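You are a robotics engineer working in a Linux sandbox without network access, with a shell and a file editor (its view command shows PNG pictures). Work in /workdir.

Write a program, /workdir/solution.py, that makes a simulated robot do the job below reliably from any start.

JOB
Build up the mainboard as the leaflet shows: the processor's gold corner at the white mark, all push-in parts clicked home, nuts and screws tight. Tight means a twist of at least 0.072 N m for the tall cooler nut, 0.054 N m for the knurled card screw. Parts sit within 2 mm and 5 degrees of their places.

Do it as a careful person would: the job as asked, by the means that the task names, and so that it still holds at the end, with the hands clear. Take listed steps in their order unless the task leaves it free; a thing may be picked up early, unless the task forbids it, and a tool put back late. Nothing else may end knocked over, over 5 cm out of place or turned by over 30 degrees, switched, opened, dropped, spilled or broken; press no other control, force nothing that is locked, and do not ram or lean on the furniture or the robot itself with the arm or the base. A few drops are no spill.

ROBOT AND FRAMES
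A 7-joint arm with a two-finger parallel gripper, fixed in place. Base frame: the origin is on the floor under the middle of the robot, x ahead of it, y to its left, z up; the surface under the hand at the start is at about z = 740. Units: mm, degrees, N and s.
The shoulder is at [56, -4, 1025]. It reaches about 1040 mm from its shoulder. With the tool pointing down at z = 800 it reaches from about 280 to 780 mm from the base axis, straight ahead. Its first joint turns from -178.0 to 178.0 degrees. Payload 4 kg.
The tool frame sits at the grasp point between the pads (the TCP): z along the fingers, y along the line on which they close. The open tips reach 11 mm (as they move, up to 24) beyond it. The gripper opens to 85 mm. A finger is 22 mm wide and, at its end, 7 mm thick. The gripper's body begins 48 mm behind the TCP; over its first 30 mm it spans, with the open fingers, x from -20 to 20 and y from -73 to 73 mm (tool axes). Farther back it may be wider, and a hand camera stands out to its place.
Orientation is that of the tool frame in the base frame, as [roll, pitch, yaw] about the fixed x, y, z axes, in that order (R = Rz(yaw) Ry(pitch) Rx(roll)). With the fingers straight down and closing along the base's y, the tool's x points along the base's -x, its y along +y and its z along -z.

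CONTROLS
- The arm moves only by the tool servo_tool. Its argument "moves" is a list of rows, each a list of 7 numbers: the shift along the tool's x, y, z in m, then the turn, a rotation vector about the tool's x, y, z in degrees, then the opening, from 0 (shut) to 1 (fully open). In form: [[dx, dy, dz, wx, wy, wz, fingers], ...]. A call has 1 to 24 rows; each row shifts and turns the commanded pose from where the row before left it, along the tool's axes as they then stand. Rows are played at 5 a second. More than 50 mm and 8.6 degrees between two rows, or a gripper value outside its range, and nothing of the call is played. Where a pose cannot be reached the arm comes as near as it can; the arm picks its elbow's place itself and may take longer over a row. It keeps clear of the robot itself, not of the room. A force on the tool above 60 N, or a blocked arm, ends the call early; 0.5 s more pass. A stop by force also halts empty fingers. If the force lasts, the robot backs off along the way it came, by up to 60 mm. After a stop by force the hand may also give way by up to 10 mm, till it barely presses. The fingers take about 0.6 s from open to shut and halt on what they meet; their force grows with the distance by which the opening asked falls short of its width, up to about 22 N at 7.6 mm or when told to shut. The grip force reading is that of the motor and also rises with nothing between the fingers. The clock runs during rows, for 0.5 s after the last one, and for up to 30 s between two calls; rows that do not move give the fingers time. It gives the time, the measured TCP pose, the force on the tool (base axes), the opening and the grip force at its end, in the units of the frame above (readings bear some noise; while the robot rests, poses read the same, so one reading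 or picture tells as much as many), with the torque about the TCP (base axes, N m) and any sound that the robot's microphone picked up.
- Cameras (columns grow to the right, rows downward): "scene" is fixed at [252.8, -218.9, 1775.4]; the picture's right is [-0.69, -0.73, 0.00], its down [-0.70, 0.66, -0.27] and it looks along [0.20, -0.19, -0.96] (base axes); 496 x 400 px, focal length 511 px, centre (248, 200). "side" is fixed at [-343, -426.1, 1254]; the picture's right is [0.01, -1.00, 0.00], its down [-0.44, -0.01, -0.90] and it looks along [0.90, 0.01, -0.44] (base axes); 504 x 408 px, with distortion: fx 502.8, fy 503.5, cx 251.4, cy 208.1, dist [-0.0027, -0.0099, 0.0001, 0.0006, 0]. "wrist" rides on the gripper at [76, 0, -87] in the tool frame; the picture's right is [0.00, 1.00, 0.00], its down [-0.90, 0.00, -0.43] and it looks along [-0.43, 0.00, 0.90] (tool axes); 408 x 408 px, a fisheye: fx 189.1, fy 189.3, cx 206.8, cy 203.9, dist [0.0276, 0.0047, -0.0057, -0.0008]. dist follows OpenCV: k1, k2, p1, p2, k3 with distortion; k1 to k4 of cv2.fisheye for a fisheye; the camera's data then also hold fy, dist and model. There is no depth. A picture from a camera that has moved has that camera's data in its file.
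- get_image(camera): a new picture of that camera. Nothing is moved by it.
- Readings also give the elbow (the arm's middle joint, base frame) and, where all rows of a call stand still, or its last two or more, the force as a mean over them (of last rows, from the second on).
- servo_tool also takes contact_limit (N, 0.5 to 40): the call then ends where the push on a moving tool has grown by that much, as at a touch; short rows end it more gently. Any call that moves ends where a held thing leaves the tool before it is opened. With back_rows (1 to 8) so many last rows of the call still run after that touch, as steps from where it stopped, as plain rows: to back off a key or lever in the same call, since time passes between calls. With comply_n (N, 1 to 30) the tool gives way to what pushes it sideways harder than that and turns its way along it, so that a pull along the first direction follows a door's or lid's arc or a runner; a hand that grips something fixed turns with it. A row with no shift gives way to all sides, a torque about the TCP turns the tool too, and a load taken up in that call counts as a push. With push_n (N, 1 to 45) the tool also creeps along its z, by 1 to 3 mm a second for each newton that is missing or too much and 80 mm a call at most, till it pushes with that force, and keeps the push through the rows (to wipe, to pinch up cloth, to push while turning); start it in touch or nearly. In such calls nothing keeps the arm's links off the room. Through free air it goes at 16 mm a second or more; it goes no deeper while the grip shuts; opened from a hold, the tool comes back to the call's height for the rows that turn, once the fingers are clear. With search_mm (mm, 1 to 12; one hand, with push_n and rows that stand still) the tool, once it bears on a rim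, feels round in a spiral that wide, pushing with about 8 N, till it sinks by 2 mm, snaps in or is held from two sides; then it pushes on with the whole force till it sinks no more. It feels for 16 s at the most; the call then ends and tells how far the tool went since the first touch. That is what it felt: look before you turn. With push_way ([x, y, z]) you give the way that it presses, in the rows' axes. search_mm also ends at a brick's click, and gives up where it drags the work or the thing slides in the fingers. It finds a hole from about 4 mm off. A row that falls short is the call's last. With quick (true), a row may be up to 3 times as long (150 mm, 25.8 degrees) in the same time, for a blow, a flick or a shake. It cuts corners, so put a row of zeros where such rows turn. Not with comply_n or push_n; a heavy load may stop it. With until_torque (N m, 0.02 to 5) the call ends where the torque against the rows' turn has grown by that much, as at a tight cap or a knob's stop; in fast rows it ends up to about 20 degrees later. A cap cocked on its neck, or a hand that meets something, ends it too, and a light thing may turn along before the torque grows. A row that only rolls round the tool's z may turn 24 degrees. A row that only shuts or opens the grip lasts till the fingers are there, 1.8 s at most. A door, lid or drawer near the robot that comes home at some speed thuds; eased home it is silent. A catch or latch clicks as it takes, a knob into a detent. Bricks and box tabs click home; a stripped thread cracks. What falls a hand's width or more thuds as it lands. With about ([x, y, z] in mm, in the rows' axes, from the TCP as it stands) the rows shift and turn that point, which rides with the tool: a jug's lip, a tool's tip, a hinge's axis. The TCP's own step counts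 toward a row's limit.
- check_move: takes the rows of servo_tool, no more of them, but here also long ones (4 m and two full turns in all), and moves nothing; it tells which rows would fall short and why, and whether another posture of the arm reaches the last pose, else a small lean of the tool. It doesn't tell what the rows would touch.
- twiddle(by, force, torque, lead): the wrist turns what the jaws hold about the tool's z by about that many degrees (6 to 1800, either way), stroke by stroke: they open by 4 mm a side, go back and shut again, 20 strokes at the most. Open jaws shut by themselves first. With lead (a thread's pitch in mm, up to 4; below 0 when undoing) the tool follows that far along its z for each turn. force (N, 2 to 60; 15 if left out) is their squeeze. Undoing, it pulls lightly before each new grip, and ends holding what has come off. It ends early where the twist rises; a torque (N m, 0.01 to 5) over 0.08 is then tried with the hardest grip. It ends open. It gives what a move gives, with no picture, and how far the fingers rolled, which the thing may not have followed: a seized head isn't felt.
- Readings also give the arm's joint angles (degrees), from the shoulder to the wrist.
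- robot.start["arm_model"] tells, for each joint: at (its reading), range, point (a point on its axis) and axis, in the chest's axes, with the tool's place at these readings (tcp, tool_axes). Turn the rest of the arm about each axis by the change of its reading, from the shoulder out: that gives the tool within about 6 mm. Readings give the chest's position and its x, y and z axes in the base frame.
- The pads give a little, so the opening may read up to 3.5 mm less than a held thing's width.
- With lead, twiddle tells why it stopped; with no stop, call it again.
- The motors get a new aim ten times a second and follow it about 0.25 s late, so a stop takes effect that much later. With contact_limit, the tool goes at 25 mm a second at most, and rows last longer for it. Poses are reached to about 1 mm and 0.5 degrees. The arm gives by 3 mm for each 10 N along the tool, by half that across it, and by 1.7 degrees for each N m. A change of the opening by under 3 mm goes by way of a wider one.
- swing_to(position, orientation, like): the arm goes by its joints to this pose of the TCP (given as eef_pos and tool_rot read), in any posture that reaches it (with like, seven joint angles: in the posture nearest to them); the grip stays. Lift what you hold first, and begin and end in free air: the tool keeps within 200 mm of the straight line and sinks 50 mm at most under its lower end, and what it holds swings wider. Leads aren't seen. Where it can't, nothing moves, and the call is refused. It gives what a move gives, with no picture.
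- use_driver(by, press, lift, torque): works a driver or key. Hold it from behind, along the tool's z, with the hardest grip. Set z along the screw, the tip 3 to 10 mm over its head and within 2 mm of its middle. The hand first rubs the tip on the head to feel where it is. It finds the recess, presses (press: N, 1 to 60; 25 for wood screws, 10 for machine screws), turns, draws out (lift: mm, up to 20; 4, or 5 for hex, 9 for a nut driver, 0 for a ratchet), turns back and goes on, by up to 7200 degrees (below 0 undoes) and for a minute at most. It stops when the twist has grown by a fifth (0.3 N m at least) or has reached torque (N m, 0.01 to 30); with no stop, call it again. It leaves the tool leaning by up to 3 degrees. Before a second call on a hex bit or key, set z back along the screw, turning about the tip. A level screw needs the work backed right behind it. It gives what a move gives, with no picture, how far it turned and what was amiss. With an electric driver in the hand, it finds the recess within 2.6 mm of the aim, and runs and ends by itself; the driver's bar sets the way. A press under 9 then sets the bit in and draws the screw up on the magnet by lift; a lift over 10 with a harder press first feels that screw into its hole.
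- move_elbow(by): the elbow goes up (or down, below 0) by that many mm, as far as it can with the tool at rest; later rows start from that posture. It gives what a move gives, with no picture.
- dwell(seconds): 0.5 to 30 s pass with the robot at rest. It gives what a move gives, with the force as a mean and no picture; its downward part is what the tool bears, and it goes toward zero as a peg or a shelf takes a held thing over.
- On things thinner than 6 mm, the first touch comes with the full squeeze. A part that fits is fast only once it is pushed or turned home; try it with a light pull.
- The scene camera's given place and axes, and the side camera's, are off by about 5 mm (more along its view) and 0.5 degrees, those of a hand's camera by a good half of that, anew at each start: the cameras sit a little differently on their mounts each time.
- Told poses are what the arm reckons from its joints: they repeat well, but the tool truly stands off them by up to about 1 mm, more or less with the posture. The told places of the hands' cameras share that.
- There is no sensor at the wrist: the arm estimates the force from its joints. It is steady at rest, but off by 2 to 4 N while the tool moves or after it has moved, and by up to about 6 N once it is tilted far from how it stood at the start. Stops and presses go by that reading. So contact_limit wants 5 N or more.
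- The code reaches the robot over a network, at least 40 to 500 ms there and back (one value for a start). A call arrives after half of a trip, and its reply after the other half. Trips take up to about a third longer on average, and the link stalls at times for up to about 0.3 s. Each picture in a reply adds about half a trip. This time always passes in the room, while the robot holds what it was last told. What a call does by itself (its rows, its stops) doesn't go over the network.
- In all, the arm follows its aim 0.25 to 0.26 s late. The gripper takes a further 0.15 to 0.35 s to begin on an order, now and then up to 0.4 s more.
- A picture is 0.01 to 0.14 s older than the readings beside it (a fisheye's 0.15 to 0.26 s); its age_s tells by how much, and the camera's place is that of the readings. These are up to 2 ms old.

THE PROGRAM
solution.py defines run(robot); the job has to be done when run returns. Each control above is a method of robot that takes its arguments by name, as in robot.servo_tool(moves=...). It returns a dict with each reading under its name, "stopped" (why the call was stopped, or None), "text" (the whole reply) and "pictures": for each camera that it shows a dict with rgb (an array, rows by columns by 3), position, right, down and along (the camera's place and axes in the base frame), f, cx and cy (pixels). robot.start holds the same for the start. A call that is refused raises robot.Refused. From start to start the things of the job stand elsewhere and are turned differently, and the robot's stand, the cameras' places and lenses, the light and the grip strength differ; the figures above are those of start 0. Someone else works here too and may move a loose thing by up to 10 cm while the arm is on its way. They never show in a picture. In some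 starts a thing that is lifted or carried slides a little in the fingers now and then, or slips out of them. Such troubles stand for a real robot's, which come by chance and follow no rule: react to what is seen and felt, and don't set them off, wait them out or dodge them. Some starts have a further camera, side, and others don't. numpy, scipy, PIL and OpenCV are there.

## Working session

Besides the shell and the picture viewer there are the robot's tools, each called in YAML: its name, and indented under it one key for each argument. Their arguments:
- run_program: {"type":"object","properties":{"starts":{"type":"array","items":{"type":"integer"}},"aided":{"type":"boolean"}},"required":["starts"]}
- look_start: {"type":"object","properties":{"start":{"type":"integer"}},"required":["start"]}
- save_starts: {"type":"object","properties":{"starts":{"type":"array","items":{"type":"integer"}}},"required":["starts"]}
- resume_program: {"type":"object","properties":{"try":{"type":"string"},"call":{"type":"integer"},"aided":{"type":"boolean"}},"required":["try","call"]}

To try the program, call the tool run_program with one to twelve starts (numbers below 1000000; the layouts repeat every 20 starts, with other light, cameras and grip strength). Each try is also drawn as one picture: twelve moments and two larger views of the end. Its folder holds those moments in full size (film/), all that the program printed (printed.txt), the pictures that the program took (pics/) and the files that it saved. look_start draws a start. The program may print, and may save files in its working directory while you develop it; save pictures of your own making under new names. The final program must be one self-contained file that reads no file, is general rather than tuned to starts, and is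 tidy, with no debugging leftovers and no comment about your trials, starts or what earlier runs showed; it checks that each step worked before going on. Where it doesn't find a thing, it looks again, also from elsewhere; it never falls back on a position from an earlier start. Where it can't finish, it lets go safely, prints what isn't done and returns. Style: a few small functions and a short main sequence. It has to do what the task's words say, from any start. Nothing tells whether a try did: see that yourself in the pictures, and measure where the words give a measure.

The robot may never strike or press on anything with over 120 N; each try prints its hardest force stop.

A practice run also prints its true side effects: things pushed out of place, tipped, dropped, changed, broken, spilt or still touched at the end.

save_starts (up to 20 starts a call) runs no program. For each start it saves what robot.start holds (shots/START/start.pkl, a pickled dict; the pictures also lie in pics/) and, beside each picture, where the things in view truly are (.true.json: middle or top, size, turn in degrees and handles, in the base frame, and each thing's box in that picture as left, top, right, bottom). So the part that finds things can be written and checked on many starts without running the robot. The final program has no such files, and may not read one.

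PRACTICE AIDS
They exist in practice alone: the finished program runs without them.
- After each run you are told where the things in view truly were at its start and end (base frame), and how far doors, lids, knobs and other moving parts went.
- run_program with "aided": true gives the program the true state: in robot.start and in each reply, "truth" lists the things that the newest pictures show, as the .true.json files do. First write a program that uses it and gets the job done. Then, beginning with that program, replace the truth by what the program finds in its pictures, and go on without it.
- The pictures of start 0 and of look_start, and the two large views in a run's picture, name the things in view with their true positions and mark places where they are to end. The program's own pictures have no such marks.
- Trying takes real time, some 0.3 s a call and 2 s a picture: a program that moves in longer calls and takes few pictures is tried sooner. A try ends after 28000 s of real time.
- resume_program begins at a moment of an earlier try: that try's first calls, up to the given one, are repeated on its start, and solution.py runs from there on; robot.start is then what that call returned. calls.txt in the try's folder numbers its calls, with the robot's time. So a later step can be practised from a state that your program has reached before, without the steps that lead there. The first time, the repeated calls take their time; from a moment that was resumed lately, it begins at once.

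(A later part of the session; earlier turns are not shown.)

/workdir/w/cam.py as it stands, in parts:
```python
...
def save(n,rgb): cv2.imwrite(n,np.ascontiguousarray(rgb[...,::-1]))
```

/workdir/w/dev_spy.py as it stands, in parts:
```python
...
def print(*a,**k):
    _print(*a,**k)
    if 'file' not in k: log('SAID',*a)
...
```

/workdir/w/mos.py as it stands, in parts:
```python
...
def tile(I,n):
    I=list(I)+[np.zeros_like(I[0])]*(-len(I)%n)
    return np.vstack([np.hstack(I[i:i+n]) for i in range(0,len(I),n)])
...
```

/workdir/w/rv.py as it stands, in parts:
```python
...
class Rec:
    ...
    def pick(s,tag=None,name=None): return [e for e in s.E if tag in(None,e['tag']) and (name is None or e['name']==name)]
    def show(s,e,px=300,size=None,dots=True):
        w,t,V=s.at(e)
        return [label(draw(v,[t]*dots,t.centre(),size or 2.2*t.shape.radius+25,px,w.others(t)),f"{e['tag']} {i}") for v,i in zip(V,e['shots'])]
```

run_program:
  starts: [120,121,122,123,124,125,126,127,128,129,130,131]

```text
start 120: the program ran to its end; ended at 3203 s after 1269 calls; force stops 0; side effects: mb screw1 is still touched; picture: runs/018_start120/film.png
truly, at the start (base frame, mm): processor middle [226.0, -580.0, 763.0], turned -135.0 degrees; processor heat sink middle [560.0, -167.0, 757.0], turned -136.0 degrees; coin cell middle [288.0, -528.0, 763.0], turned -135.0 degrees; beeper middle [417.0, -505.0, 758.0], turned -14.0 degrees; tall cooler nut middle [242.0, -411.0, 759.0], turned -170.0 degrees; tall cooler nut middle [180.0, -435.0, 759.0], turned 159.0 degrees; small cooler fan middle [716.0, -157.0, 747.0], turned 141.0 degrees; square chipset heat sink middle [558.0, -65.0, 748.0], turned -154.0 degrees; long regulator heat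 sink middle [443.0, -147.0, 751.0], turned -8.0 degrees; long memory card middle [367.0, -633.0, 763.0], turned -133.0 degrees; long memory card middle [390.0, -655.0, 763.0], turned -133.0 degrees; long memory card middle [414.0, -677.0, 763.0], turned -133.0 degrees; graphics card middle [708.0, -334.0, 785.0], turned -22.0 degrees; knurled card screw middle [321.0, -460.0, 751.0], turned -151.0 degrees; network card middle [373.0, -281.0, 761.0], turned -68.0 degrees; knurled card screw middle [287.0, -586.0, 746.0], turned 45.0 degrees
truly, at the end (base frame, mm): processor middle [446.0, -449.0, 759.0], turned -135.0 degrees; processor heat sink middle [446.0, -449.0, 778.0], turned -135.0 degrees; coin cell middle [459.0, -250.0, 756.0], turned -44.0 degrees; beeper middle [424.0, -285.0, 760.0], turned -2.0 degrees; tall cooler nut middle [486.0, -409.0, 785.0], turned 11.0 degrees; tall cooler nut middle [407.0, -489.0, 785.0], turned -48.0 degrees; small cooler fan middle [446.0, -449.0, 799.0], turned 44.0 degrees; square chipset heat sink middle [473.0, -295.0, 761.0], turned -135.0 degrees; long regulator heat sink middle [483.0, -486.0, 764.0], turned 45.0 degrees; long memory card middle [402.0, -395.0, 767.0], turned -135.0 degrees; long memory card middle [388.0, -381.0, 767.0], turned -135.0 degrees; long memory card middle [374.0, -367.0, 767.0], turned -135.0 degrees; graphics card middle [545.0, -397.0, 789.0], turned -135.0 degrees; knurled card screw middle [601.0, -452.0, 855.0], turned -79.0 degrees; network card middle [610.0, -376.0, 789.0], turned -136.0 degrees; knurled card screw middle [642.0, -407.0, 830.0], turned 60.0 degrees
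the network card is caught; looking again
the fan did not stay where it was put; looking again
CAP; not done: ['screw']
t3203

start 121: the program ran to its end; ended at 2908 s after 1239 calls; force stops 0; side effects: none; picture: runs/018_start121/film.png
truly, at the start (base frame, mm): processor middle [105.0, -635.0, 763.0], turned -130.0 degrees; processor heat sink middle [373.0, -192.0, 757.0], turned 28.0 degrees; coin cell middle [162.0, -578.0, 763.0], turned -130.0 degrees; beeper middle [259.0, -530.0, 748.0], turned -51.0 degrees; tall cooler nut middle [117.0, -409.0, 759.0], turned -126.0 degrees; tall cooler nut middle [58.0, -452.0, 759.0], turned -106.0 degrees; small cooler fan middle [587.0, -184.0, 747.0], turned -135.0 degrees; square chipset heat sink middle [730.0, -325.0, 748.0], turned -175.0 degrees; long regulator heat sink middle [485.0, -107.0, 751.0], turned 56.0 degrees; long memory card middle [208.0, -691.0, 763.0], turned -138.0 degrees; long memory card middle [230.0, -715.0, 763.0], turned -138.0 degrees; long memory card middle [251.0, -739.0, 763.0], turned -138.0 degrees; graphics card middle [491.0, -342.0, 758.0], turned -153.0 degrees; knurled card screw middle [196.0, -499.0, 751.0], turned 49.0 degrees; network card middle [585.0, -247.0, 761.0], turned 56.0 degrees; knurled card screw middle [114.0, -570.0, 757.0], turned -130.0 degrees
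truly, at the end (base frame, mm): processor middle [340.0, -484.0, 759.0], turned -135.0 degrees; processor heat sink middle [340.0, -485.0, 778.0], turned -135.0 degrees; coin cell middle [353.0, -285.0, 756.0], turned 45.0 degrees; beeper middle [317.0, -320.0, 760.0], turned -54.0 degrees; tall cooler nut middle [380.0, -445.0, 785.0], turned 73.0 degrees; tall cooler nut middle [300.0, -524.0, 785.0], turned -111.0 degrees; small cooler fan middle [340.0, -485.0, 799.0], turned 45.0 degrees; square chipset heat sink middle [367.0, -330.0, 761.0], turned 46.0 degrees; long regulator heat sink middle [377.0, -521.0, 764.0], turned -135.0 degrees; long memory card middle [296.0, -430.0, 767.0], turned -135.0 degrees; long memory card middle [282.0, -416.0, 767.0], turned -135.0 degrees; long memory card middle [267.0, -402.0, 767.0], turned -135.0 degrees; graphics card middle [439.0, -433.0, 789.0], turned -135.0 degrees; knurled card screw middle [493.0, -486.0, 830.0], turned -77.0 degrees; network card middle [504.0, -411.0, 789.0], turned -135.0 degrees; knurled card screw middle [536.0, -443.0, 830.0], turned -76.0 degrees
the beeper is not where it was; looking again
the processor sink is not where it was; looking again
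the nut slipped out of the hand; looking again
the nut did not stay where it was put; looking again
the hand missed the fan; looking again
the hand missed the screw; looking again
the hand missed the screw; looking again
the screw lay awkwardly; looking again
the screw slipped out of the hand; looking again
t2908

start 122: the program ran to its end; ended at 1849 s after 649 calls; force stops 0; side effects: none; picture: runs/018_start122/film.png
truly, at the start (base frame, mm): processor middle [74.0, -598.0, 763.0], turned -140.0 degrees; processor heat sink middle [464.0, -42.0, 757.0], turned 133.0 degrees; coin cell middle [140.0, -551.0, 763.0], turned -140.0 degrees; beeper middle [-3.0, -557.0, 760.0], turned -74.0 degrees; tall cooler nut middle [141.0, -333.0, 759.0], turned 134.0 degrees; tall cooler nut middle [81.0, -389.0, 759.0], turned 175.0 degrees; small cooler fan middle [439.0, -201.0, 747.0], turned -50.0 degrees; square chipset heat sink middle [614.0, -177.0, 748.0], turned 142.0 degrees; long regulator heat sink middle [314.0, -136.0, 751.0], turned 84.0 degrees; long memory card middle [225.0, -639.0, 763.0], turned -164.0 degrees; long memory card middle [234.0, -669.0, 763.0], turned -164.0 degrees; long memory card middle [243.0, -700.0, 763.0], turned -164.0 degrees; graphics card middle [370.0, -392.0, 770.0], turned 48.0 degrees; knurled card screw middle [244.0, -506.0, 754.0], turned -115.0 degrees; network card middle [550.0, -250.0, 756.0], turned -55.0 degrees; knurled card screw middle [114.0, -409.0, 751.0], turned -78.0 degrees
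truly, at the end (base frame, mm): processor middle [305.0, -449.0, 759.0], turned -135.0 degrees; processor heat sink middle [304.0, -450.0, 778.0], turned 45.0 degrees; coin cell middle [317.0, -250.0, 756.0], turned -136.0 degrees; beeper middle [282.0, -285.0, 760.0], turned -6.0 degrees; tall cooler nut middle [344.0, -409.0, 785.0], turned 24.0 degrees; tall cooler nut middle [265.0, -489.0, 785.0], turned 161.0 degrees; small cooler fan middle [304.0, -450.0, 799.0], turned -135.0 degrees; square chipset heat sink middle [332.0, -295.0, 761.0], turned 45.0 degrees; long regulator heat sink middle [341.0, -486.0, 764.0], turned 45.0 degrees; long memory card middle [260.0, -395.0, 767.0], turned -135.0 degrees; long memory card middle [246.0, -381.0, 767.0], turned -135.0 degrees; long memory card middle [232.0, -367.0, 767.0], turned -135.0 degrees; graphics card middle [404.0, -397.0, 789.0], turned -135.0 degrees; knurled card screw middle [501.0, -407.0, 830.0], turned -75.0 degrees; network card middle [468.0, -375.0, 789.0], turned -135.0 degrees; knurled card screw middle [457.0, -451.0, 830.0], turned -97.0 degrees
the screw did not stay where it was put; looking again
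t1849

start 123: the program ran to its end; ended at 3201 s after 1491 calls; force stops 0; side effects: none; picture: runs/018_start123/film.png
truly, at the start (base frame, mm): processor middle [56.0, -632.0, 763.0], turned -133.0 degrees; processor heat sink middle [384.0, -180.0, 757.0], turned -130.0 degrees; coin cell middle [116.0, -578.0, 763.0], turned -133.0 degrees; beeper middle [100.0, -757.0, 747.0], turned -114.0 degrees; tall cooler nut middle [57.0, -439.0, 759.0], turned -38.0 degrees; tall cooler nut middle [-58.0, -499.0, 759.0], turned -8.0 degrees; small cooler fan middle [632.0, -400.0, 747.0], turned 80.0 degrees; square chipset heat sink middle [485.0, -121.0, 748.0], turned 97.0 degrees; long regulator heat sink middle [159.0, -316.0, 751.0], turned -160.0 degrees; long memory card middle [165.0, -672.0, 763.0], turned -134.0 degrees; long memory card middle [188.0, -694.0, 763.0], turned -134.0 degrees; long memory card middle [211.0, -716.0, 763.0], turned -134.0 degrees; graphics card middle [454.0, -506.0, 751.0], turned -40.0 degrees; knurled card screw middle [98.0, -535.0, 757.0], turned -133.0 degrees; network card middle [399.0, -339.0, 758.0], turned -147.0 degrees; knurled card screw middle [68.0, -568.0, 757.0], turned -133.0 degrees
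truly, at the end (base frame, mm): processor middle [270.0, -484.0, 759.0], turned -135.0 degrees; processor heat sink middle [270.0, -485.0, 778.0], turned 45.0 degrees; coin cell middle [282.0, -285.0, 756.0], turned -45.0 degrees; beeper middle [247.0, -320.0, 760.0], turned 9.0 degrees; tall cooler nut middle [309.0, -445.0, 785.0], turned -48.0 degrees; tall cooler nut middle [230.0, -524.0, 785.0], turned 4.0 degrees; small cooler fan middle [-88.0, -695.0, 747.0], turned 5.0 degrees; square chipset heat sink middle [296.0, -330.0, 761.0], turned 45.0 degrees; long regulator heat sink middle [306.0, -521.0, 764.0], turned 45.0 degrees; long memory card middle [225.0, -430.0, 767.0], turned -135.0 degrees; long memory card middle [211.0, -416.0, 767.0], turned -135.0 degrees; long memory card middle [197.0, -402.0, 767.0], turned -135.0 degrees; graphics card middle [454.0, -506.0, 751.0], turned -40.0 degrees; knurled card screw middle [98.0, -535.0, 757.0], turned -133.0 degrees; network card middle [399.0, -339.0, 758.0], turned -147.0 degrees; knurled card screw middle [68.0, -568.0, 757.0], turned -133.0 degrees
the regulator sink did not stay where it was put; looking again
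the chipset sink is not where it was; looking again
CAP; not done: ['fan', 'network card', 'graphics card', 'screw', 'screw']
t3201

start 124: the program ran to its end; ended at 1552 s after 837 calls; force stops 0; side effects: none; picture: runs/018_start124/film.png
truly, at the start (base frame, mm): processor middle [87.0, -675.0, 763.0], turned -135.0 degrees; processor heat sink middle [417.0, -208.0, 757.0], turned -129.0 degrees; coin cell middle [148.0, -623.0, 763.0], turned -135.0 degrees; beeper middle [52.0, -726.0, 747.0], turned 52.0 degrees; tall cooler nut middle [54.0, -514.0, 759.0], turned -57.0 degrees; tall cooler nut middle [88.0, -471.0, 759.0], turned -107.0 degrees; small cooler fan middle [572.0, -256.0, 747.0], turned 129.0 degrees; square chipset heat sink middle [674.0, -353.0, 748.0], turned -88.0 degrees; long regulator heat sink middle [278.0, -215.0, 751.0], turned 62.0 degrees; long memory card middle [157.0, -707.0, 763.0], turned -137.0 degrees; long memory card middle [179.0, -730.0, 763.0], turned -137.0 degrees; long memory card middle [201.0, -754.0, 763.0], turned -137.0 degrees; graphics card middle [303.0, -568.0, 761.0], turned -135.0 degrees; knurled card screw middle [180.0, -506.0, 754.0], turned 125.0 degrees; network card middle [232.0, -350.0, 760.0], turned -54.0 degrees; knurled card screw middle [101.0, -611.0, 757.0], turned -135.0 degrees
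truly, at the end (base frame, mm): processor middle [305.0, -520.0, 759.0], turned -135.0 degrees; processor heat sink middle [417.0, -208.0, 757.0], turned -129.0 degrees; coin cell middle [317.0, -320.0, 756.0], turned 46.0 degrees; beeper middle [282.0, -356.0, 760.0], turned 170.0 degrees; tall cooler nut middle [54.0, -514.0, 759.0], turned -57.0 degrees; tall cooler nut middle [88.0, -471.0, 759.0], turned -107.0 degrees; small cooler fan middle [572.0, -256.0, 747.0], turned 129.0 degrees; square chipset heat sink middle [332.0, -366.0, 761.0], turned 45.0 degrees; long regulator heat sink middle [342.0, -556.0, 764.0], turned -135.0 degrees; long memory card middle [260.0, -465.0, 767.0], turned -135.0 degrees; long memory card middle [246.0, -451.0, 767.0], turned -135.0 degrees; long memory card middle [195.0, -750.0, 756.0], turned -137.0 degrees; graphics card middle [-83.0, -570.0, 747.0], turned -135.0 degrees; knurled card screw middle [180.0, -506.0, 754.0], turned 125.0 degrees; network card middle [358.0, -128.0, 749.0], turned -135.0 degrees; knurled card screw middle [101.0, -611.0, 757.0], turned -135.0 degrees
the beeper slipped out of the hand; looking again
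the regulator sink is not where it was; looking again
the memory card slipped out of the hand; looking again
there is no way to grasp the memory card; looking again
there is no way to grasp the memory card; looking again
there is no way to grasp the memory card; looking again
there is no way to grasp the memory card; looking again
there is no way to grasp the memory card; looking again
there is no way to grasp the memory card; looking again
the hand missed the memory card; looking again
the hand missed the memory card; looking again
there is no way to grasp the memory card; looking again
there is no way to grasp the memory card; looking again
there is no way to grasp the memory card; looking again
Stopped: the hand missed the memory card. Not done: memory card, processor sink, nut, nut, fan, network card, graphics card, screw, screw
t1552

start 125: the program ran to its end; ended at 3201 s after 1215 calls; force stops 0; side effects: none; picture: runs/018_start125/film.png
truly, at the start (base frame, mm): processor middle [120.0, -544.0, 763.0], turned -135.0 degrees; processor heat sink middle [456.0, -110.0, 757.0], turned -135.0 degrees; coin cell middle [182.0, -493.0, 763.0], turned -135.0 degrees; beeper middle [241.0, -240.0, 747.0], turned -81.0 degrees; tall cooler nut middle [177.0, -284.0, 759.0], turned 157.0 degrees; tall cooler nut middle [139.0, -310.0, 759.0], turned -48.0 degrees; small cooler fan middle [544.0, -37.0, 747.0], turned -73.0 degrees; square chipset heat sink middle [731.0, -264.0, 748.0], turned -92.0 degrees; long regulator heat sink middle [472.0, 0.0, 751.0], turned 66.0 degrees; long memory card middle [173.0, -604.0, 763.0], turned -129.0 degrees; long memory card middle [198.0, -624.0, 763.0], turned -129.0 degrees; long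 memory card middle [223.0, -644.0, 763.0], turned -129.0 degrees; graphics card middle [403.0, -290.0, 767.0], turned 142.0 degrees; knurled card screw middle [170.0, -407.0, 751.0], turned 102.0 degrees; network card middle [320.0, -158.0, 750.0], turned -52.0 degrees; knurled card screw middle [89.0, -393.0, 751.0], turned 23.0 degrees
truly, at the end (base frame, mm): processor middle [340.0, -414.0, 759.0], turned -135.0 degrees; processor heat sink middle [340.0, -414.0, 778.0], turned 45.0 degrees; coin cell middle [353.0, -214.0, 756.0], turned 135.0 degrees; beeper middle [317.0, -250.0, 760.0], turned -86.0 degrees; tall cooler nut middle [380.0, -374.0, 785.0], turned -2.0 degrees; tall cooler nut middle [300.0, -453.0, 785.0], turned -126.0 degrees; small cooler fan middle [27.0, -637.0, 747.0], turned -166.0 degrees; square chipset heat sink middle [367.0, -260.0, 761.0], turned 45.0 degrees; long regulator heat sink middle [377.0, -451.0, 764.0], turned 45.0 degrees; long memory card middle [296.0, -360.0, 768.0], turned -135.0 degrees; long memory card middle [282.0, -345.0, 768.0], turned -135.0 degrees; long memory card middle [268.0, -331.0, 767.0], turned -135.0 degrees; graphics card middle [-19.0, -433.0, 747.0], turned -135.0 degrees; knurled card screw middle [170.0, -407.0, 751.0], turned 102.0 degrees; network card middle [253.0, -210.0, 750.0], turned -46.0 degrees; knurled card screw middle [89.0, -393.0, 751.0], turned 23.0 degrees
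the chipset sink is not where it was; looking again
the processor sink is not where it was; looking again
CAP; not done: ['fan', 'network card', 'graphics card', 'screw', 'screw']
t3200

start 126: the program ran to its end; ended at 2253 s after 748 calls; force stops 0; side effects: none; picture: runs/018_start126/film.png
truly, at the start (base frame, mm): processor middle [158.0, -635.0, 763.0], turned -139.0 degrees; processor heat sink middle [528.0, -183.0, 757.0], turned -133.0 degrees; coin cell middle [223.0, -588.0, 763.0], turned -139.0 degrees; tall cooler nut middle [260.0, -368.0, 759.0], turned 7.0 degrees; tall cooler nut middle [160.0, -416.0, 759.0], turned -73.0 degrees; small cooler fan middle [685.0, -185.0, 747.0], turned 80.0 degrees; square chipset heat sink middle [753.0, -287.0, 748.0], turned -144.0 degrees; long regulator heat sink middle [564.0, -69.0, 751.0], turned -41.0 degrees; long memory card middle [280.0, -680.0, 763.0], turned -131.0 degrees; long memory card middle [304.0, -701.0, 763.0], turned -131.0 degrees; long memory card middle [328.0, -722.0, 763.0], turned -131.0 degrees; graphics card middle [403.0, -461.0, 771.0], turned 129.0 degrees; knurled card screw middle [286.0, -472.0, 754.0], turned 82.0 degrees; network card middle [566.0, -356.0, 758.0], turned -135.0 degrees; knurled card screw middle [303.0, -555.0, 751.0], turned 41.0 degrees; small parts rack middle [168.0, -578.0, 750.0], turned -139.0 degrees
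truly, at the end (base frame, mm): processor middle [411.0, -484.0, 759.0], turned -135.0 degrees; processor heat sink middle [412.0, -485.0, 778.0], turned -135.0 degrees; coin cell middle [424.0, -285.0, 756.0], turned -44.0 degrees; beeper middle [388.0, -320.0, 760.0], turned 165.0 degrees; tall cooler nut middle [450.0, -445.0, 785.0], turned -170.0 degrees; tall cooler nut middle [371.0, -524.0, 785.0], turned -63.0 degrees; small cooler fan middle [412.0, -485.0, 799.0], turned -135.0 degrees; square chipset heat sink middle [438.0, -330.0, 761.0], turned -136.0 degrees; long regulator heat sink middle [448.0, -521.0, 764.0], turned 45.0 degrees; long memory card middle [367.0, -430.0, 767.0], turned -135.0 degrees; long memory card middle [353.0, -416.0, 767.0], turned -135.0 degrees; long memory card middle [338.0, -401.0, 768.0], turned -135.0 degrees; graphics card middle [510.0, -432.0, 789.0], turned -135.0 degrees; knurled card screw middle [607.0, -443.0, 830.0], turned -174.0 degrees; network card middle [574.0, -411.0, 789.0], turned -136.0 degrees; knurled card screw middle [564.0, -486.0, 830.0], turned 148.0 degrees
the graphics card did not stay where it was put; looking again
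the graphics card did not stay where it was put; looking again
t2252

start 127: the program ran to its end; ended at 1849 s after 622 calls; force stops 0; side effects: none; picture: runs/018_start127/film.png
truly, at the start (base frame, mm): processor middle [191.0, -615.0, 763.0], turned -135.0 degrees; processor heat sink middle [507.0, -161.0, 757.0], turned -151.0 degrees; coin cell middle [252.0, -564.0, 763.0], turned -135.0 degrees; beeper middle [170.0, -470.0, 747.0], turned -138.0 degrees; tall cooler nut middle [213.0, -454.0, 759.0], turned -51.0 degrees; tall cooler nut middle [175.0, -521.0, 763.0], turned -135.0 degrees; small cooler fan middle [373.0, -238.0, 747.0], turned 15.0 degrees; square chipset heat sink middle [710.0, -422.0, 748.0], turned -145.0 degrees; long regulator heat sink middle [687.0, -172.0, 751.0], turned -16.0 degrees; long memory card middle [284.0, -688.0, 763.0], turned -110.0 degrees; long memory card middle [314.0, -699.0, 763.0], turned -110.0 degrees; long memory card middle [344.0, -710.0, 763.0], turned -110.0 degrees; graphics card middle [538.0, -374.0, 763.0], turned 53.0 degrees; knurled card screw middle [264.0, -494.0, 751.0], turned -171.0 degrees; network card middle [704.0, -241.0, 749.0], turned -139.0 degrees; knurled card screw middle [247.0, -605.0, 757.0], turned 100.0 degrees
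truly, at the end (base frame, mm): processor middle [411.0, -485.0, 759.0], turned -135.0 degrees; processor heat sink middle [412.0, -485.0, 778.0], turned -135.0 degrees; coin cell middle [423.0, -285.0, 756.0], turned 46.0 degrees; beeper middle [388.0, -320.0, 760.0], turned -89.0 degrees; tall cooler nut middle [450.0, -445.0, 785.0], turned 163.0 degrees; tall cooler nut middle [371.0, -524.0, 785.0], turned -164.0 degrees; small cooler fan middle [412.0, -485.0, 799.0], turned 135.0 degrees; square chipset heat sink middle [438.0, -330.0, 761.0], turned -134.0 degrees; long regulator heat sink middle [447.0, -521.0, 764.0], turned -135.0 degrees; long memory card middle [366.0, -430.0, 767.0], turned -135.0 degrees; long memory card middle [352.0, -416.0, 767.0], turned -135.0 degrees; long memory card middle [338.0, -402.0, 767.0], turned -135.0 degrees; graphics card middle [510.0, -433.0, 789.0], turned -135.0 degrees; knurled card screw middle [607.0, -443.0, 830.0], turned 0.0 degrees; network card middle [574.0, -410.0, 789.0], turned -134.0 degrees; knurled card screw middle [563.0, -486.0, 830.0], turned -65.0 degrees
the regulator sink is not where it was; looking again
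t1849

start 128: the program ran to its end; ended at 2051 s after 703 calls; force stops 0; side effects: none; picture: runs/018_start128/film.png
truly, at the start (base frame, mm): processor middle [120.0, -615.0, 763.0], turned -135.0 degrees; processor heat sink middle [444.0, -169.0, 757.0], turned -135.0 degrees; coin cell middle [182.0, -564.0, 763.0], turned -135.0 degrees; beeper middle [-15.0, -598.0, 747.0], turned -17.0 degrees; tall cooler nut middle [83.0, -438.0, 759.0], turned 56.0 degrees; tall cooler nut middle [153.0, -423.0, 759.0], turned 148.0 degrees; small cooler fan middle [645.0, -212.0, 747.0], turned -97.0 degrees; square chipset heat sink middle [435.0, -79.0, 748.0], turned -9.0 degrees; long regulator heat sink middle [345.0, -200.0, 751.0], turned -40.0 degrees; long memory card middle [202.0, -670.0, 763.0], turned -124.0 degrees; long memory card middle [229.0, -688.0, 763.0], turned -124.0 degrees; long memory card middle [255.0, -706.0, 763.0], turned -124.0 degrees; graphics card middle [553.0, -287.0, 761.0], turned 130.0 degrees; knurled card screw middle [226.0, -532.0, 751.0], turned -177.0 degrees; network card middle [356.0, -338.0, 765.0], turned 135.0 degrees; knurled card screw middle [134.0, -552.0, 757.0], turned -135.0 degrees
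truly, at the end (base frame, mm): processor middle [340.0, -485.0, 759.0], turned -135.0 degrees; processor heat sink middle [340.0, -485.0, 778.0], turned 45.0 degrees; coin cell middle [353.0, -285.0, 756.0], turned 135.0 degrees; beeper middle [317.0, -320.0, 760.0], turned -16.0 degrees; tall cooler nut middle [300.0, -524.0, 785.0], turned 45.0 degrees; tall cooler nut middle [380.0, -445.0, 785.0], turned -17.0 degrees; small cooler fan middle [340.0, -485.0, 799.0], turned 135.0 degrees; square chipset heat sink middle [367.0, -330.0, 761.0], turned -135.0 degrees; long regulator heat sink middle [377.0, -521.0, 764.0], turned -135.0 degrees; long memory card middle [296.0, -430.0, 767.0], turned -135.0 degrees; long memory card middle [282.0, -416.0, 768.0], turned -135.0 degrees; long memory card middle [267.0, -402.0, 767.0], turned -135.0 degrees; graphics card middle [439.0, -433.0, 789.0], turned -135.0 degrees; knurled card screw middle [493.0, -486.0, 830.0], turned -11.0 degrees; network card middle [504.0, -411.0, 789.0], turned -135.0 degrees; knurled card screw middle [536.0, -443.0, 830.0], turned -44.0 degrees
the chipset sink is not where it was; looking again
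the screw is not where it was; looking again
t2051

start 129: the program ran to its end; ended at 2870 s after 1127 calls; force stops 0; side effects: none; picture: runs/018_start129/film.png
truly, at the start (base frame, mm): processor middle [40.0, -641.0, 763.0], turned -130.0 degrees; processor heat sink middle [433.0, -142.0, 757.0], turned 36.0 degrees; coin cell middle [96.0, -584.0, 763.0], turned -130.0 degrees; beeper middle [320.0, -358.0, 758.0], turned 57.0 degrees; tall cooler nut middle [62.0, -437.0, 759.0], turned -173.0 degrees; tall cooler nut middle [-47.0, -489.0, 759.0], turned 22.0 degrees; small cooler fan middle [648.0, -418.0, 747.0], turned -135.0 degrees; square chipset heat sink middle [526.0, -172.0, 748.0], turned 18.0 degrees; long regulator heat sink middle [267.0, -198.0, 751.0], turned -178.0 degrees; long memory card middle [187.0, -686.0, 763.0], turned -155.0 degrees; long memory card middle [200.0, -715.0, 763.0], turned -155.0 degrees; long memory card middle [214.0, -744.0, 763.0], turned -155.0 degrees; graphics card middle [577.0, -378.0, 747.0], turned 67.0 degrees; knurled card screw middle [77.0, -542.0, 757.0], turned -130.0 degrees; network card middle [427.0, -419.0, 756.0], turned 39.0 degrees; knurled card screw middle [48.0, -577.0, 757.0], turned -130.0 degrees
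truly, at the end (base frame, mm): processor middle [269.0, -484.0, 759.0], turned -135.0 degrees; processor heat sink middle [269.0, -484.0, 778.0], turned -135.0 degrees; coin cell middle [282.0, -285.0, 756.0], turned -45.0 degrees; beeper middle [247.0, -320.0, 760.0], turned 51.0 degrees; tall cooler nut middle [230.0, -524.0, 785.0], turned -164.0 degrees; tall cooler nut middle [309.0, -445.0, 785.0], turned -119.0 degrees; small cooler fan middle [269.0, -484.0, 799.0], turned 135.0 degrees; square chipset heat sink middle [296.0, -330.0, 761.0], turned -135.0 degrees; long regulator heat sink middle [306.0, -521.0, 764.0], turned -135.0 degrees; long memory card middle [225.0, -430.0, 767.0], turned -135.0 degrees; long memory card middle [211.0, -416.0, 767.0], turned -135.0 degrees; long memory card middle [197.0, -402.0, 767.0], turned -135.0 degrees; graphics card middle [369.0, -432.0, 789.0], turned -135.0 degrees; knurled card screw middle [465.0, -443.0, 830.0], turned -104.0 degrees; network card middle [433.0, -411.0, 789.0], turned -135.0 degrees; knurled card screw middle [422.0, -486.0, 830.0], turned -141.0 degrees
the processor sink is not where it was; looking again
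the beeper is not where it was; looking again
the hand missed the beeper; looking again
the screw is not where it was; looking again
the screw is not where it was; looking again
t2870

start 130: the program ran to its end; ended at 3200 s after 1325 calls; force stops 0; side effects: mb graphics is still touched; picture: runs/018_start130/film.png
truly, at the start (base frame, mm): processor middle [144.0, -550.0, 763.0], turned -134.0 degrees; processor heat sink middle [453.0, -56.0, 757.0], turned -140.0 degrees; coin cell middle [205.0, -498.0, 763.0], turned -134.0 degrees; beeper middle [444.0, -322.0, 758.0], turned 122.0 degrees; tall cooler nut middle [206.0, -377.0, 759.0], turned -30.0 degrees; tall cooler nut middle [145.0, -321.0, 759.0], turned 71.0 degrees; small cooler fan middle [612.0, -55.0, 747.0], turned 49.0 degrees; square chipset heat sink middle [740.0, -313.0, 748.0], turned -66.0 degrees; long regulator heat sink middle [549.0, 16.0, 751.0], turned 110.0 degrees; long memory card middle [266.0, -542.0, 763.0], turned -146.0 degrees; long memory card middle [284.0, -569.0, 763.0], turned -146.0 degrees; long memory card middle [301.0, -595.0, 763.0], turned -146.0 degrees; graphics card middle [560.0, -314.0, 770.0], turned 152.0 degrees; knurled card screw middle [218.0, -444.0, 757.0], turned -5.0 degrees; network card middle [329.0, -127.0, 749.0], turned -158.0 degrees; knurled card screw middle [158.0, -487.0, 757.0], turned -134.0 degrees
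truly, at the end (base frame, mm): processor middle [376.0, -379.0, 759.0], turned -135.0 degrees; processor heat sink middle [375.0, -378.0, 778.0], turned -135.0 degrees; coin cell middle [388.0, -179.0, 756.0], turned -45.0 degrees; beeper middle [353.0, -214.0, 760.0], turned 171.0 degrees; tall cooler nut middle [415.0, -339.0, 785.0], turned 176.0 degrees; tall cooler nut middle [336.0, -418.0, 785.0], turned 18.0 degrees; small cooler fan middle [375.0, -378.0, 799.0], turned 45.0 degrees; square chipset heat sink middle [402.0, -224.0, 761.0], turned 45.0 degrees; long regulator heat sink middle [412.0, -415.0, 764.0], turned 45.0 degrees; long memory card middle [331.0, -324.0, 767.0], turned -135.0 degrees; long memory card middle [317.0, -310.0, 767.0], turned -135.0 degrees; long memory card middle [303.0, -296.0, 767.0], turned -135.0 degrees; graphics card middle [427.0, 15.0, 748.0], turned -56.0 degrees; knurled card screw middle [218.0, -444.0, 757.0], turned -5.0 degrees; network card middle [539.0, -305.0, 789.0], turned -136.0 degrees; knurled card screw middle [158.0, -487.0, 757.0], turned -134.0 degrees
the processor sink is not where it was; looking again
the fan did not stay where it was put; looking again
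the graphics card did not stay where it was put; looking again
CAP; not done: ['graphics card', 'screw', 'screw']
t3200

start 131: the program ran to its end; ended at 3201 s after 1352 calls; force stops 0; side effects: none; picture: runs/018_start131/film.png
truly, at the start (base frame, mm): processor middle [120.0, -544.0, 763.0], turned -135.0 degrees; processor heat sink middle [453.0, -112.0, 757.0], turned -129.0 degrees; coin cell middle [182.0, -493.0, 763.0], turned -135.0 degrees; beeper middle [61.0, -366.0, 747.0], turned -145.0 degrees; tall cooler nut middle [136.0, -419.0, 763.0], turned -135.0 degrees; tall cooler nut middle [102.0, -355.0, 759.0], turned 163.0 degrees; small cooler fan middle [597.0, -129.0, 747.0], turned -126.0 degrees; square chipset heat sink middle [501.0, 2.0, 748.0], turned -132.0 degrees; long regulator heat sink middle [381.0, -74.0, 751.0], turned 24.0 degrees; long memory card middle [237.0, -620.0, 763.0], turned -113.0 degrees; long memory card middle [267.0, -633.0, 763.0], turned -113.0 degrees; long memory card middle [296.0, -645.0, 763.0], turned -113.0 degrees; graphics card middle [666.0, -316.0, 753.0], turned 137.0 degrees; knurled card screw middle [258.0, -494.0, 751.0], turned -71.0 degrees; network card middle [344.0, -195.0, 752.0], turned 110.0 degrees; knurled card screw middle [134.0, -481.0, 757.0], turned -135.0 degrees
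truly, at the end (base frame, mm): processor middle [340.0, -414.0, 759.0], turned -135.0 degrees; processor heat sink middle [340.0, -414.0, 778.0], turned 45.0 degrees; coin cell middle [353.0, -214.0, 756.0], turned -44.0 degrees; beeper middle [317.0, -250.0, 760.0], turned -86.0 degrees; tall cooler nut middle [380.0, -374.0, 785.0], turned -162.0 degrees; tall cooler nut middle [300.0, -453.0, 785.0], turned 30.0 degrees; small cooler fan middle [478.0, -9.0, 765.0], turned -140.0 degrees; square chipset heat sink middle [367.0, -260.0, 761.0], turned -135.0 degrees; long regulator heat sink middle [377.0, -451.0, 764.0], turned -136.0 degrees; long memory card middle [296.0, -359.0, 767.0], turned -135.0 degrees; long memory card middle [282.0, -345.0, 767.0], turned -135.0 degrees; long memory card middle [267.0, -331.0, 767.0], turned -135.0 degrees; graphics card middle [666.0, -316.0, 753.0], turned 137.0 degrees; knurled card screw middle [258.0, -494.0, 751.0], turned -71.0 degrees; network card middle [-90.0, -507.0, 744.0], turned -134.0 degrees; knurled card screw middle [134.0, -481.0, 757.0], turned -135.0 degrees
the hand missed the beeper; looking again
the regulator sink is not where it was; looking again
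the chipset sink is not where it was; looking again
the fan did not stay where it was put; looking again
CAP; not done: ['fan', 'network card', 'graphics card', 'screw', 'screw']
t3201
```

```bash
cd /workdir; for n in 123 125; do echo == $n; grep -v "^   #" runs/018_start$n/log.txt | grep -v "^held\|^INSTALL\|^entered\|^CLOSE" | cut -c1-165 | awk '/fan|found|SAID|stock/' | head -36; done
```

```text
== 123
stock; cpu 87 [('tray', 539), ('rack', 76), ('stan', 269), ('beep', 263), ('regu', 23), ('chip', 63), ('proc', 253), ('nut', 83), ('nut', 68), ('fan', 134), ('netw',
SAID the regulator sink did not stay where it was put; looking again
found regulator sink [ 425.4 -155.9   10.1] [-0.01, 0.01, 1.0] mark 186 pics 18 cpu 11 TRUE []
SAID the chipset sink is not where it was; looking again
found chipset sink [-357.1  -76.3    7.9] [-0.1, 0.0, 1.0] mark 483 pics 2 cpu 1 TRUE []
PLAN fan [-263.6  225.2    4.7] up [0.0, 0.0, -1.0] -> [-332.3 -158.4   24.7] cost 3.0+0.8+0.5 w49.4 z [-0.0, -0.0, -1.0] out 0 [] cpu 1
confirm fan True q0.44 moved [-0.1 -0.2 -0. ] [0.  0.1 0. ]
confirm fan True q0.31 moved [-1.5 -1.5 -1.8] [-1.7 -0.8  0.2]
PLAN fan [-333.7 -159.3   23.6] up [0.01, 1.0, 0.03] -> seat cost 2.4+0.3+0.5 w50.0 z [-0.45, -0.46, -0.76] out 0 [] cpu 0
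confirm fan True q0.27 moved [ 0.  -0.1  0.1] [0.  0.  0.1]
confirm fan True q0.29 moved [ -1.8  -1.4 -10. ] [ 0.   0.1 -0.9]
PLAN fan [425.9 -31.7   5.7] up [-0.0, -0.0, 1.0] -> seat cost 0.0+0.6+0.4 w50.0 z [0.01, 0.0, -1.0] out 0 [] cpu 0
confirm fan True q0.33 moved [-0.2  0.1  0.1] [0.2 0.3 0.1]
confirm fan True q0.27 moved [ 0.7 -0.8 -2.3] [0.1 0.1 0.7]
PLAN fan [428.2 -67.3   5.8] up [0.0, -0.0, 1.0] -> seat cost 0.0+0.5+0.4 w50.0 z [0.0, -0.0, -1.0] out 0 [] cpu 0
confirm fan True q0.30 moved [-0.  -0.2 -0.1] [ 0.   0.  -0.1]
confirm fan True q0.25 moved [ 1.  -0.5 -1.3] [-0.1 -0.  -0.3]
PLAN fan [435.3 -71.3   5.8] up [-0.0, -0.0, 1.0] -> seat cost 0.0+0.5+0.4 w50.0 z [-0.0, 0.0, -1.0] out 0 [] cpu 0
confirm fan True q0.31 moved [-0.  -0.1 -0. ] [-0.1 -0.   0.1]
confirm fan True q0.25 moved [ 0.5  2.2 -1.9] [ 0.1  0.  -0.1]
PLAN fan [-331.4 -100.6    5.8] up [0.0, 0.0, 1.0] -> seat cost 0.0+0.5+0.4 w50.0 z [0.0, -0.0, -1.0] out 0 [] cpu 0
confirm fan True q0.32 moved [0.3 0.1 0. ] [ 0.3 -0.  -0.2]
confirm fan True q0.29 moved [-1.   1.6 -1.5] [-0.5  0.  -0.3]
PLAN fan [-334.1 -119.5    6.3] up [-0.01, -0.0, 1.0] -> seat cost 0.0+0.5+0.4 w50.0 z [0.01, 0.01, -1.0] out 0 [] cpu 0
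confirm fan True q0.33 moved [-0.  -0.1 -0.3] [-0.5  0.1  0.2]
confirm fan True q0.31 moved [-1.6 -0.8 -1.2] [ 0.4 -0.   0.1]
PLAN fan [-333.8 -101.8    6.2] up [-0.01, -0.0, 1.0] -> seat cost 0.0+0.5+0.4 w50.0 z [-0.01, -0.01, -1.0] out 0 [] cpu 0
confirm fan True q0.33 moved [-0.   0.   0.1] [ 0.4 -0.1 -0.1]
confirm fan True q0.26 moved [-1.1  2.2 -2.4] [ 0.1 -0.   1. ]
PLAN fan [-329.  -118.1    5.7] up [-0.01, 0.0, 1.0] -> seat cost 0.0+0.6+0.4 w50.0 z [0.0, -0.0, -1.0] out 0 [] cpu 0
confirm fan True q0.30 moved [-0.1 -0.2 -0. ] [-0.1 -0.1  0.1]
confirm fan True q0.27 moved [ 1.4  0.9 -1.5] [ 0.1 -0.1 -0.3]
PLAN fan [-330.9  -92.3    5.7] up [0.0, -0.0, 1.0] -> seat cost 0.0+0.6+0.4 w50.0 z [0.0, -0.0, -1.0] out 0 [] cpu 0
confirm fan True q0.28 moved [-0.1 -0.2  0.1] [-0.1 -0.1  0.1]
confirm fan True q0.29 moved [-1.1  1.7 -2. ] [-0.3  0.1 -0.1]
PLAN fan [-334.  -106.5    6.1] up [0.01, -0.0, 1.0] -> seat cost 0.0+0.5+0.4 w50.0 z [0.01, 0.0, -1.0] out 0 [] cpu 0
== 125
stock; cpu 96 [('tray', 530), ('rack', 81), ('stan', 349), ('beep', 293), ('regu', 194), ('chip', 58), ('proc', 7), ('nut', 148), ('nut', 131), ('fan', 143), ('netw'
SAID the chipset sink is not where it was; looking again
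found chipset sink [-330.   198.4    6.7] [0.02, -0.01, 1.0] mark 521 pics 2 cpu 1 TRUE []
SAID the processor sink is not where it was; looking again
found processor sink [-244.9 -105.1   17.2] [-0.01, -0.01, 1.0] mark 256 pics 2 cpu 2 TRUE []
PLAN fan [-359.1  -94.5    5.7] up [-0.0, 0.0, -1.0] -> [-333.9 -158.2   24.7] cost 4.0+0.6+2.9 w49.4 z [0.16, 0.31, -0.94] out 0 [] cpu 1
confirm fan True q0.66 moved [ 0.6  0.9 -0.9] [ 0.3  0.1 -0.4]
   REFUSED swing_to it found no way there; nothing moved
   REFUSED swing_to it found no way there; nothing moved
confirm fan True q0.36 moved [-3.5 -0.6 -1.1] [ 0.4 -0.2 -2.9]
PLAN fan [-257.8 -127.    23.7] up [1.0, -0.0, -0.01] -> seat cost 2.4+0.3+2.2 w50.0 z [-0.67, 0.04, -0.74] out 0 [] cpu 0
confirm fan True q0.29 moved [0.  0.1 0.5] [-0.6  0.1  0.1]
confirm fan True q0.25 moved [ 1.5 -1.4 -6.2] [ 0.  -0.2  0. ]
PLAN fan [-332.5  174.1    6.4] up [-0.0, 0.0, 1.0] -> seat cost 0.0+0.5+0.4 w50.0 z [0.0, 0.0, -1.0] out 0 [] cpu 0
confirm fan True q0.28 moved [-0.2 -0.3 -0.1] [-0.3 -0.1 -0. ]
confirm fan True q0.26 moved [ 0.9  1.1 -1.6] [-0.   0.4  0. ]
PLAN fan [429.5 -26.5   6. ] up [0.01, -0.0, 1.0] -> seat cost 0.0+0.5+0.4 w50.0 z [0.0, -0.01, -1.0] out 0 [] cpu 0
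confirm fan True q0.31 moved [ 0.1 -0.3  0.3] [-0.   0.4 -0.1]
confirm fan True q0.26 moved [-3.1  1.4 -1.8] [-0.   0.1 -0.1]
PLAN fan [-254.5 -115.     5.5] up [0.01, 0.01, 1.0] -> seat cost 0.0+0.6+0.4 w50.0 z [0.01, -0.0, -1.0] out 0 [] cpu 0
confirm fan True q0.31 moved [1.1 0.3 0.7] [ 0.1 -0.1  0. ]
confirm fan True q0.27 moved [ 0.8  0.6 -1.8] [-0.4 -0.3  0.1]
PLAN fan [-277.6 -139.     6.6] up [-0.01, 0.01, 1.0] -> seat cost 0.0+0.5+0.4 w50.0 z [0.01, 0.01, -1.0] out 0 [] cpu 0
confirm fan True q0.36 moved [-0.5 -0.4 -0.9] [-0.1 -0.1 -0.2]
confirm fan True q0.28 moved [ 0.9  0.4 -1.4] [ 0.1  0.3 -0.2]
PLAN fan [443.1 -42.2   6.2] up [-0.0, 0.0, 1.0] -> seat cost 0.0+0.5+0.4 w50.0 z [0.0, -0.0, -1.0] out 0 [] cpu 0
confirm fan True q0.30 moved [-0.  -0.   0.1] [ 0.1  0.3 -0.1]
confirm fan True q0.24 moved [ 0.   2.1 -0.7] [-0.1 -0.3 -0.1]
PLAN fan [-295.8 -156.6    6.3] up [-0.0, -0.0, 1.0] -> seat cost 0.0+0.5+0.4 w50.0 z [0.0, 0.0, -1.0] out 0 [] cpu 0
confirm fan True q0.33 moved [-0. -0. -0.] [-0.1 -0.3 -0.1]
confirm fan True q0.26 moved [-1.3  1.8 -1. ] [-0.1 -0.2 -0.6]
PLAN fan [452.6 -61.8   6.3] up [-0.0, -0.01, 1.0] -> seat cost 0.0+0.5+0.4 w50.0 z [-0.0, 0.01, -1.0] out 0 [] cpu 0
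confirm fan True q0.36 moved [ 0.3 -1.  -0.7] [-0.1 -0.3 -0.2]
confirm fan True q0.27 moved [-1.4  1.1 -1.7] [-0.  -0.2  0.3]
PLAN fan [-290.9 -114.7    6.3] up [0.0, -0.01, 1.0] -> seat cost 0.0+0.5+0.4 w50.0 z [-0.0, 0.01, -1.0] out 0 [] cpu 0
confirm fan True q0.35 moved [-0.1 -0.  -0. ] [-0.1 -0.1 -0.2]
```

```bash
cd /workdir; for n in 120 121 122 126 127 128 129 130 131; do echo == $n; grep "PLAN fan\|DONE fan" runs/018_start$n/log.txt | cut -c1-110 | head -5; done; cd w; cat > t1.py <<'EOF'
from rv import *
ims=[]
for run in ('018_start123','018_start125','018_start131'):
    R=Rec(run); E=R.pick('confirm','fan')
    for e in (E[0],E[1],E[3],E[4]): ims+=R.show(e,200,70,dots=False)[:2]
save(tile(ims,6),'t.png') if 0 else None
import inspect; print(inspect.signature(save),inspect.signature(tile))
save('t.png',tile(ims,6))
EOF
export OMP_NUM_THREADS=1; python3 t1.py; ls -la t.png ../t.png 2>/dev/null
```

```text
== 120
PLAN fan [-344.6   12.4    5.4] up [-0.0, 0.01, -1.0] -> [-228.6 -158.5   24.8] cost 3.0+0.6+0.4 w49.4 z [-0.0
PLAN fan [-228.7 -161.2   25.1] up [-0.01, 1.0, 0.03] -> seat cost 2.4+0.3+0.5 w50.0 z [-0.2, -0.62, -0.76] ou
PLAN fan [-267.8 -107.8    6.5] up [-0.0, -0.0, 1.0] -> seat cost 0.0+0.5+0.4 w50.0 z [0.0, 0.0, -1.0] out 0 [
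PLAN fan [-211.2  -96.1    6.6] up [0.01, -0.0, 1.0] -> seat cost 0.0+0.5+0.4 w50.0 z [0.0, -0.01, -1.0] out 0
PLAN fan [-214.  -106.4    6.7] up [0.0, -0.01, 1.0] -> seat cost 0.0+0.5+0.4 w50.0 z [-0.01, -0.0, -1.0] out 
== 121
PLAN fan [-335.   -10.     6.9] up [0.0, 0.0, 1.0] -> seat cost 0.0+12.4+0.4 w50.0 z [0.0, 0.0, -1.0] out 0 ['
PLAN fan [-335.   -10.     7.6] up [0.0, 0.0, 1.0] -> seat cost 0.0+0.4+0.4 w50.0 z [0.0, 0.0, -1.0] out 0 [] 
PLAN fan [-317.5  -67.6    7.6] up [-0.0, -0.0, 1.0] -> seat cost 0.0+0.4+0.4 w50.0 z [-0.0, 0.0, -1.0] out 0 
DONE fan t1918
== 122
PLAN fan [-218.1  -52.     7.6] up [0.0, 0.0, 1.0] -> seat cost 0.0+0.4+0.4 w50.0 z [-0.0, 0.0, -1.0] out 0 []
DONE fan t1148
== 126
PLAN fan [-353.5   10.     7.4] up [-0.0, 0.0, 1.0] -> seat cost 0.0+0.4+0.4 w50.0 z [0.0, 0.0, -1.0] out 0 []
DONE fan t1296
== 127
PLAN fan [ -96.  -172.9    6.7] up [-0.01, -0.0, 1.0] -> seat cost 0.0+0.4+0.4 w50.0 z [0.0, 0.01, -1.0] out 0
DONE fan t1238
== 128
PLAN fan [-355.9   51.     6.6] up [0.0, 0.0, 1.0] -> seat cost 0.0+0.4+0.4 w50.0 z [0.0, -0.0, -1.0] out 0 []
DONE fan t1302
== 129
PLAN fan [-262.7  248.8    7.7] up [-0.0, -0.01, 1.0] -> seat cost 0.6+0.4+0.4 w50.0 z [-0.0, 0.2, -0.98] out 
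DONE fan t1996
== 130
PLAN fan [-344.   -34.1    5.9] up [-0.0, 0.0, -1.0] -> [-332.2 -158.8   24.8] cost 3.0+0.6+0.4 w49.4 z [-0.0,
PLAN fan [-332.6 -161.5   23.7] up [1.0, -0.01, -0.03] -> seat cost 2.4+0.3+2.2 w50.0 z [-0.08, -0.69, -0.72] 
PLAN fan [ 477.1 -158.     6.4] up [-0.0, -0.01, 1.0] -> seat cost 0.0+0.5+0.4 w50.0 z [-0.01, 0.01, -1.0] out
PLAN fan [-285.1 -125.6    6.4] up [0.01, -0.0, 1.0] -> seat cost 0.0+0.5+0.4 w50.0 z [0.01, 0.01, -1.0] out 0
PLAN fan [-246.8 -133.9    6.4] up [0.0, -0.01, 1.0] -> seat cost 0.0+0.5+0.4 w50.0 z [0.0, 0.01, -1.0] out 0 
== 131
PLAN fan [-331.9    8.     5.6] up [0.01, 0.01, -1.0] -> [-326.1 -158.6   24.8] cost 3.0+0.7+0.4 w49.4 z [0.01
PLAN fan [-326.5 -160.6   25. ] up [0.01, 1.0, 0.0] -> seat cost 1.8+1.4+1.0 w50.0 z [-0.19, -0.79, -0.59] out
PLAN fan [-332.1  -28.9    6.6] up [0.0, -0.0, 1.0] -> seat cost 0.0+0.4+0.4 w50.0 z [-0.0, -0.0, -1.0] out 0 
PLAN fan [-321.1 -159.2    6.2] up [-0.01, 0.0, 1.0] -> seat cost 0.0+0.5+0.4 w50.0 z [-0.01, -0.0, -1.0] out 
PLAN fan [-240.7 -136.     6.6] up [0.01, 0.01, 1.0] -> seat cost 0.0+0.5+0.4 w50.0 z [-0.0, -0.01, -1.0] out 
(n, rgb) (I, n)
-rw-r--r-- 1 agent agent 833093 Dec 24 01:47 t.png
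```

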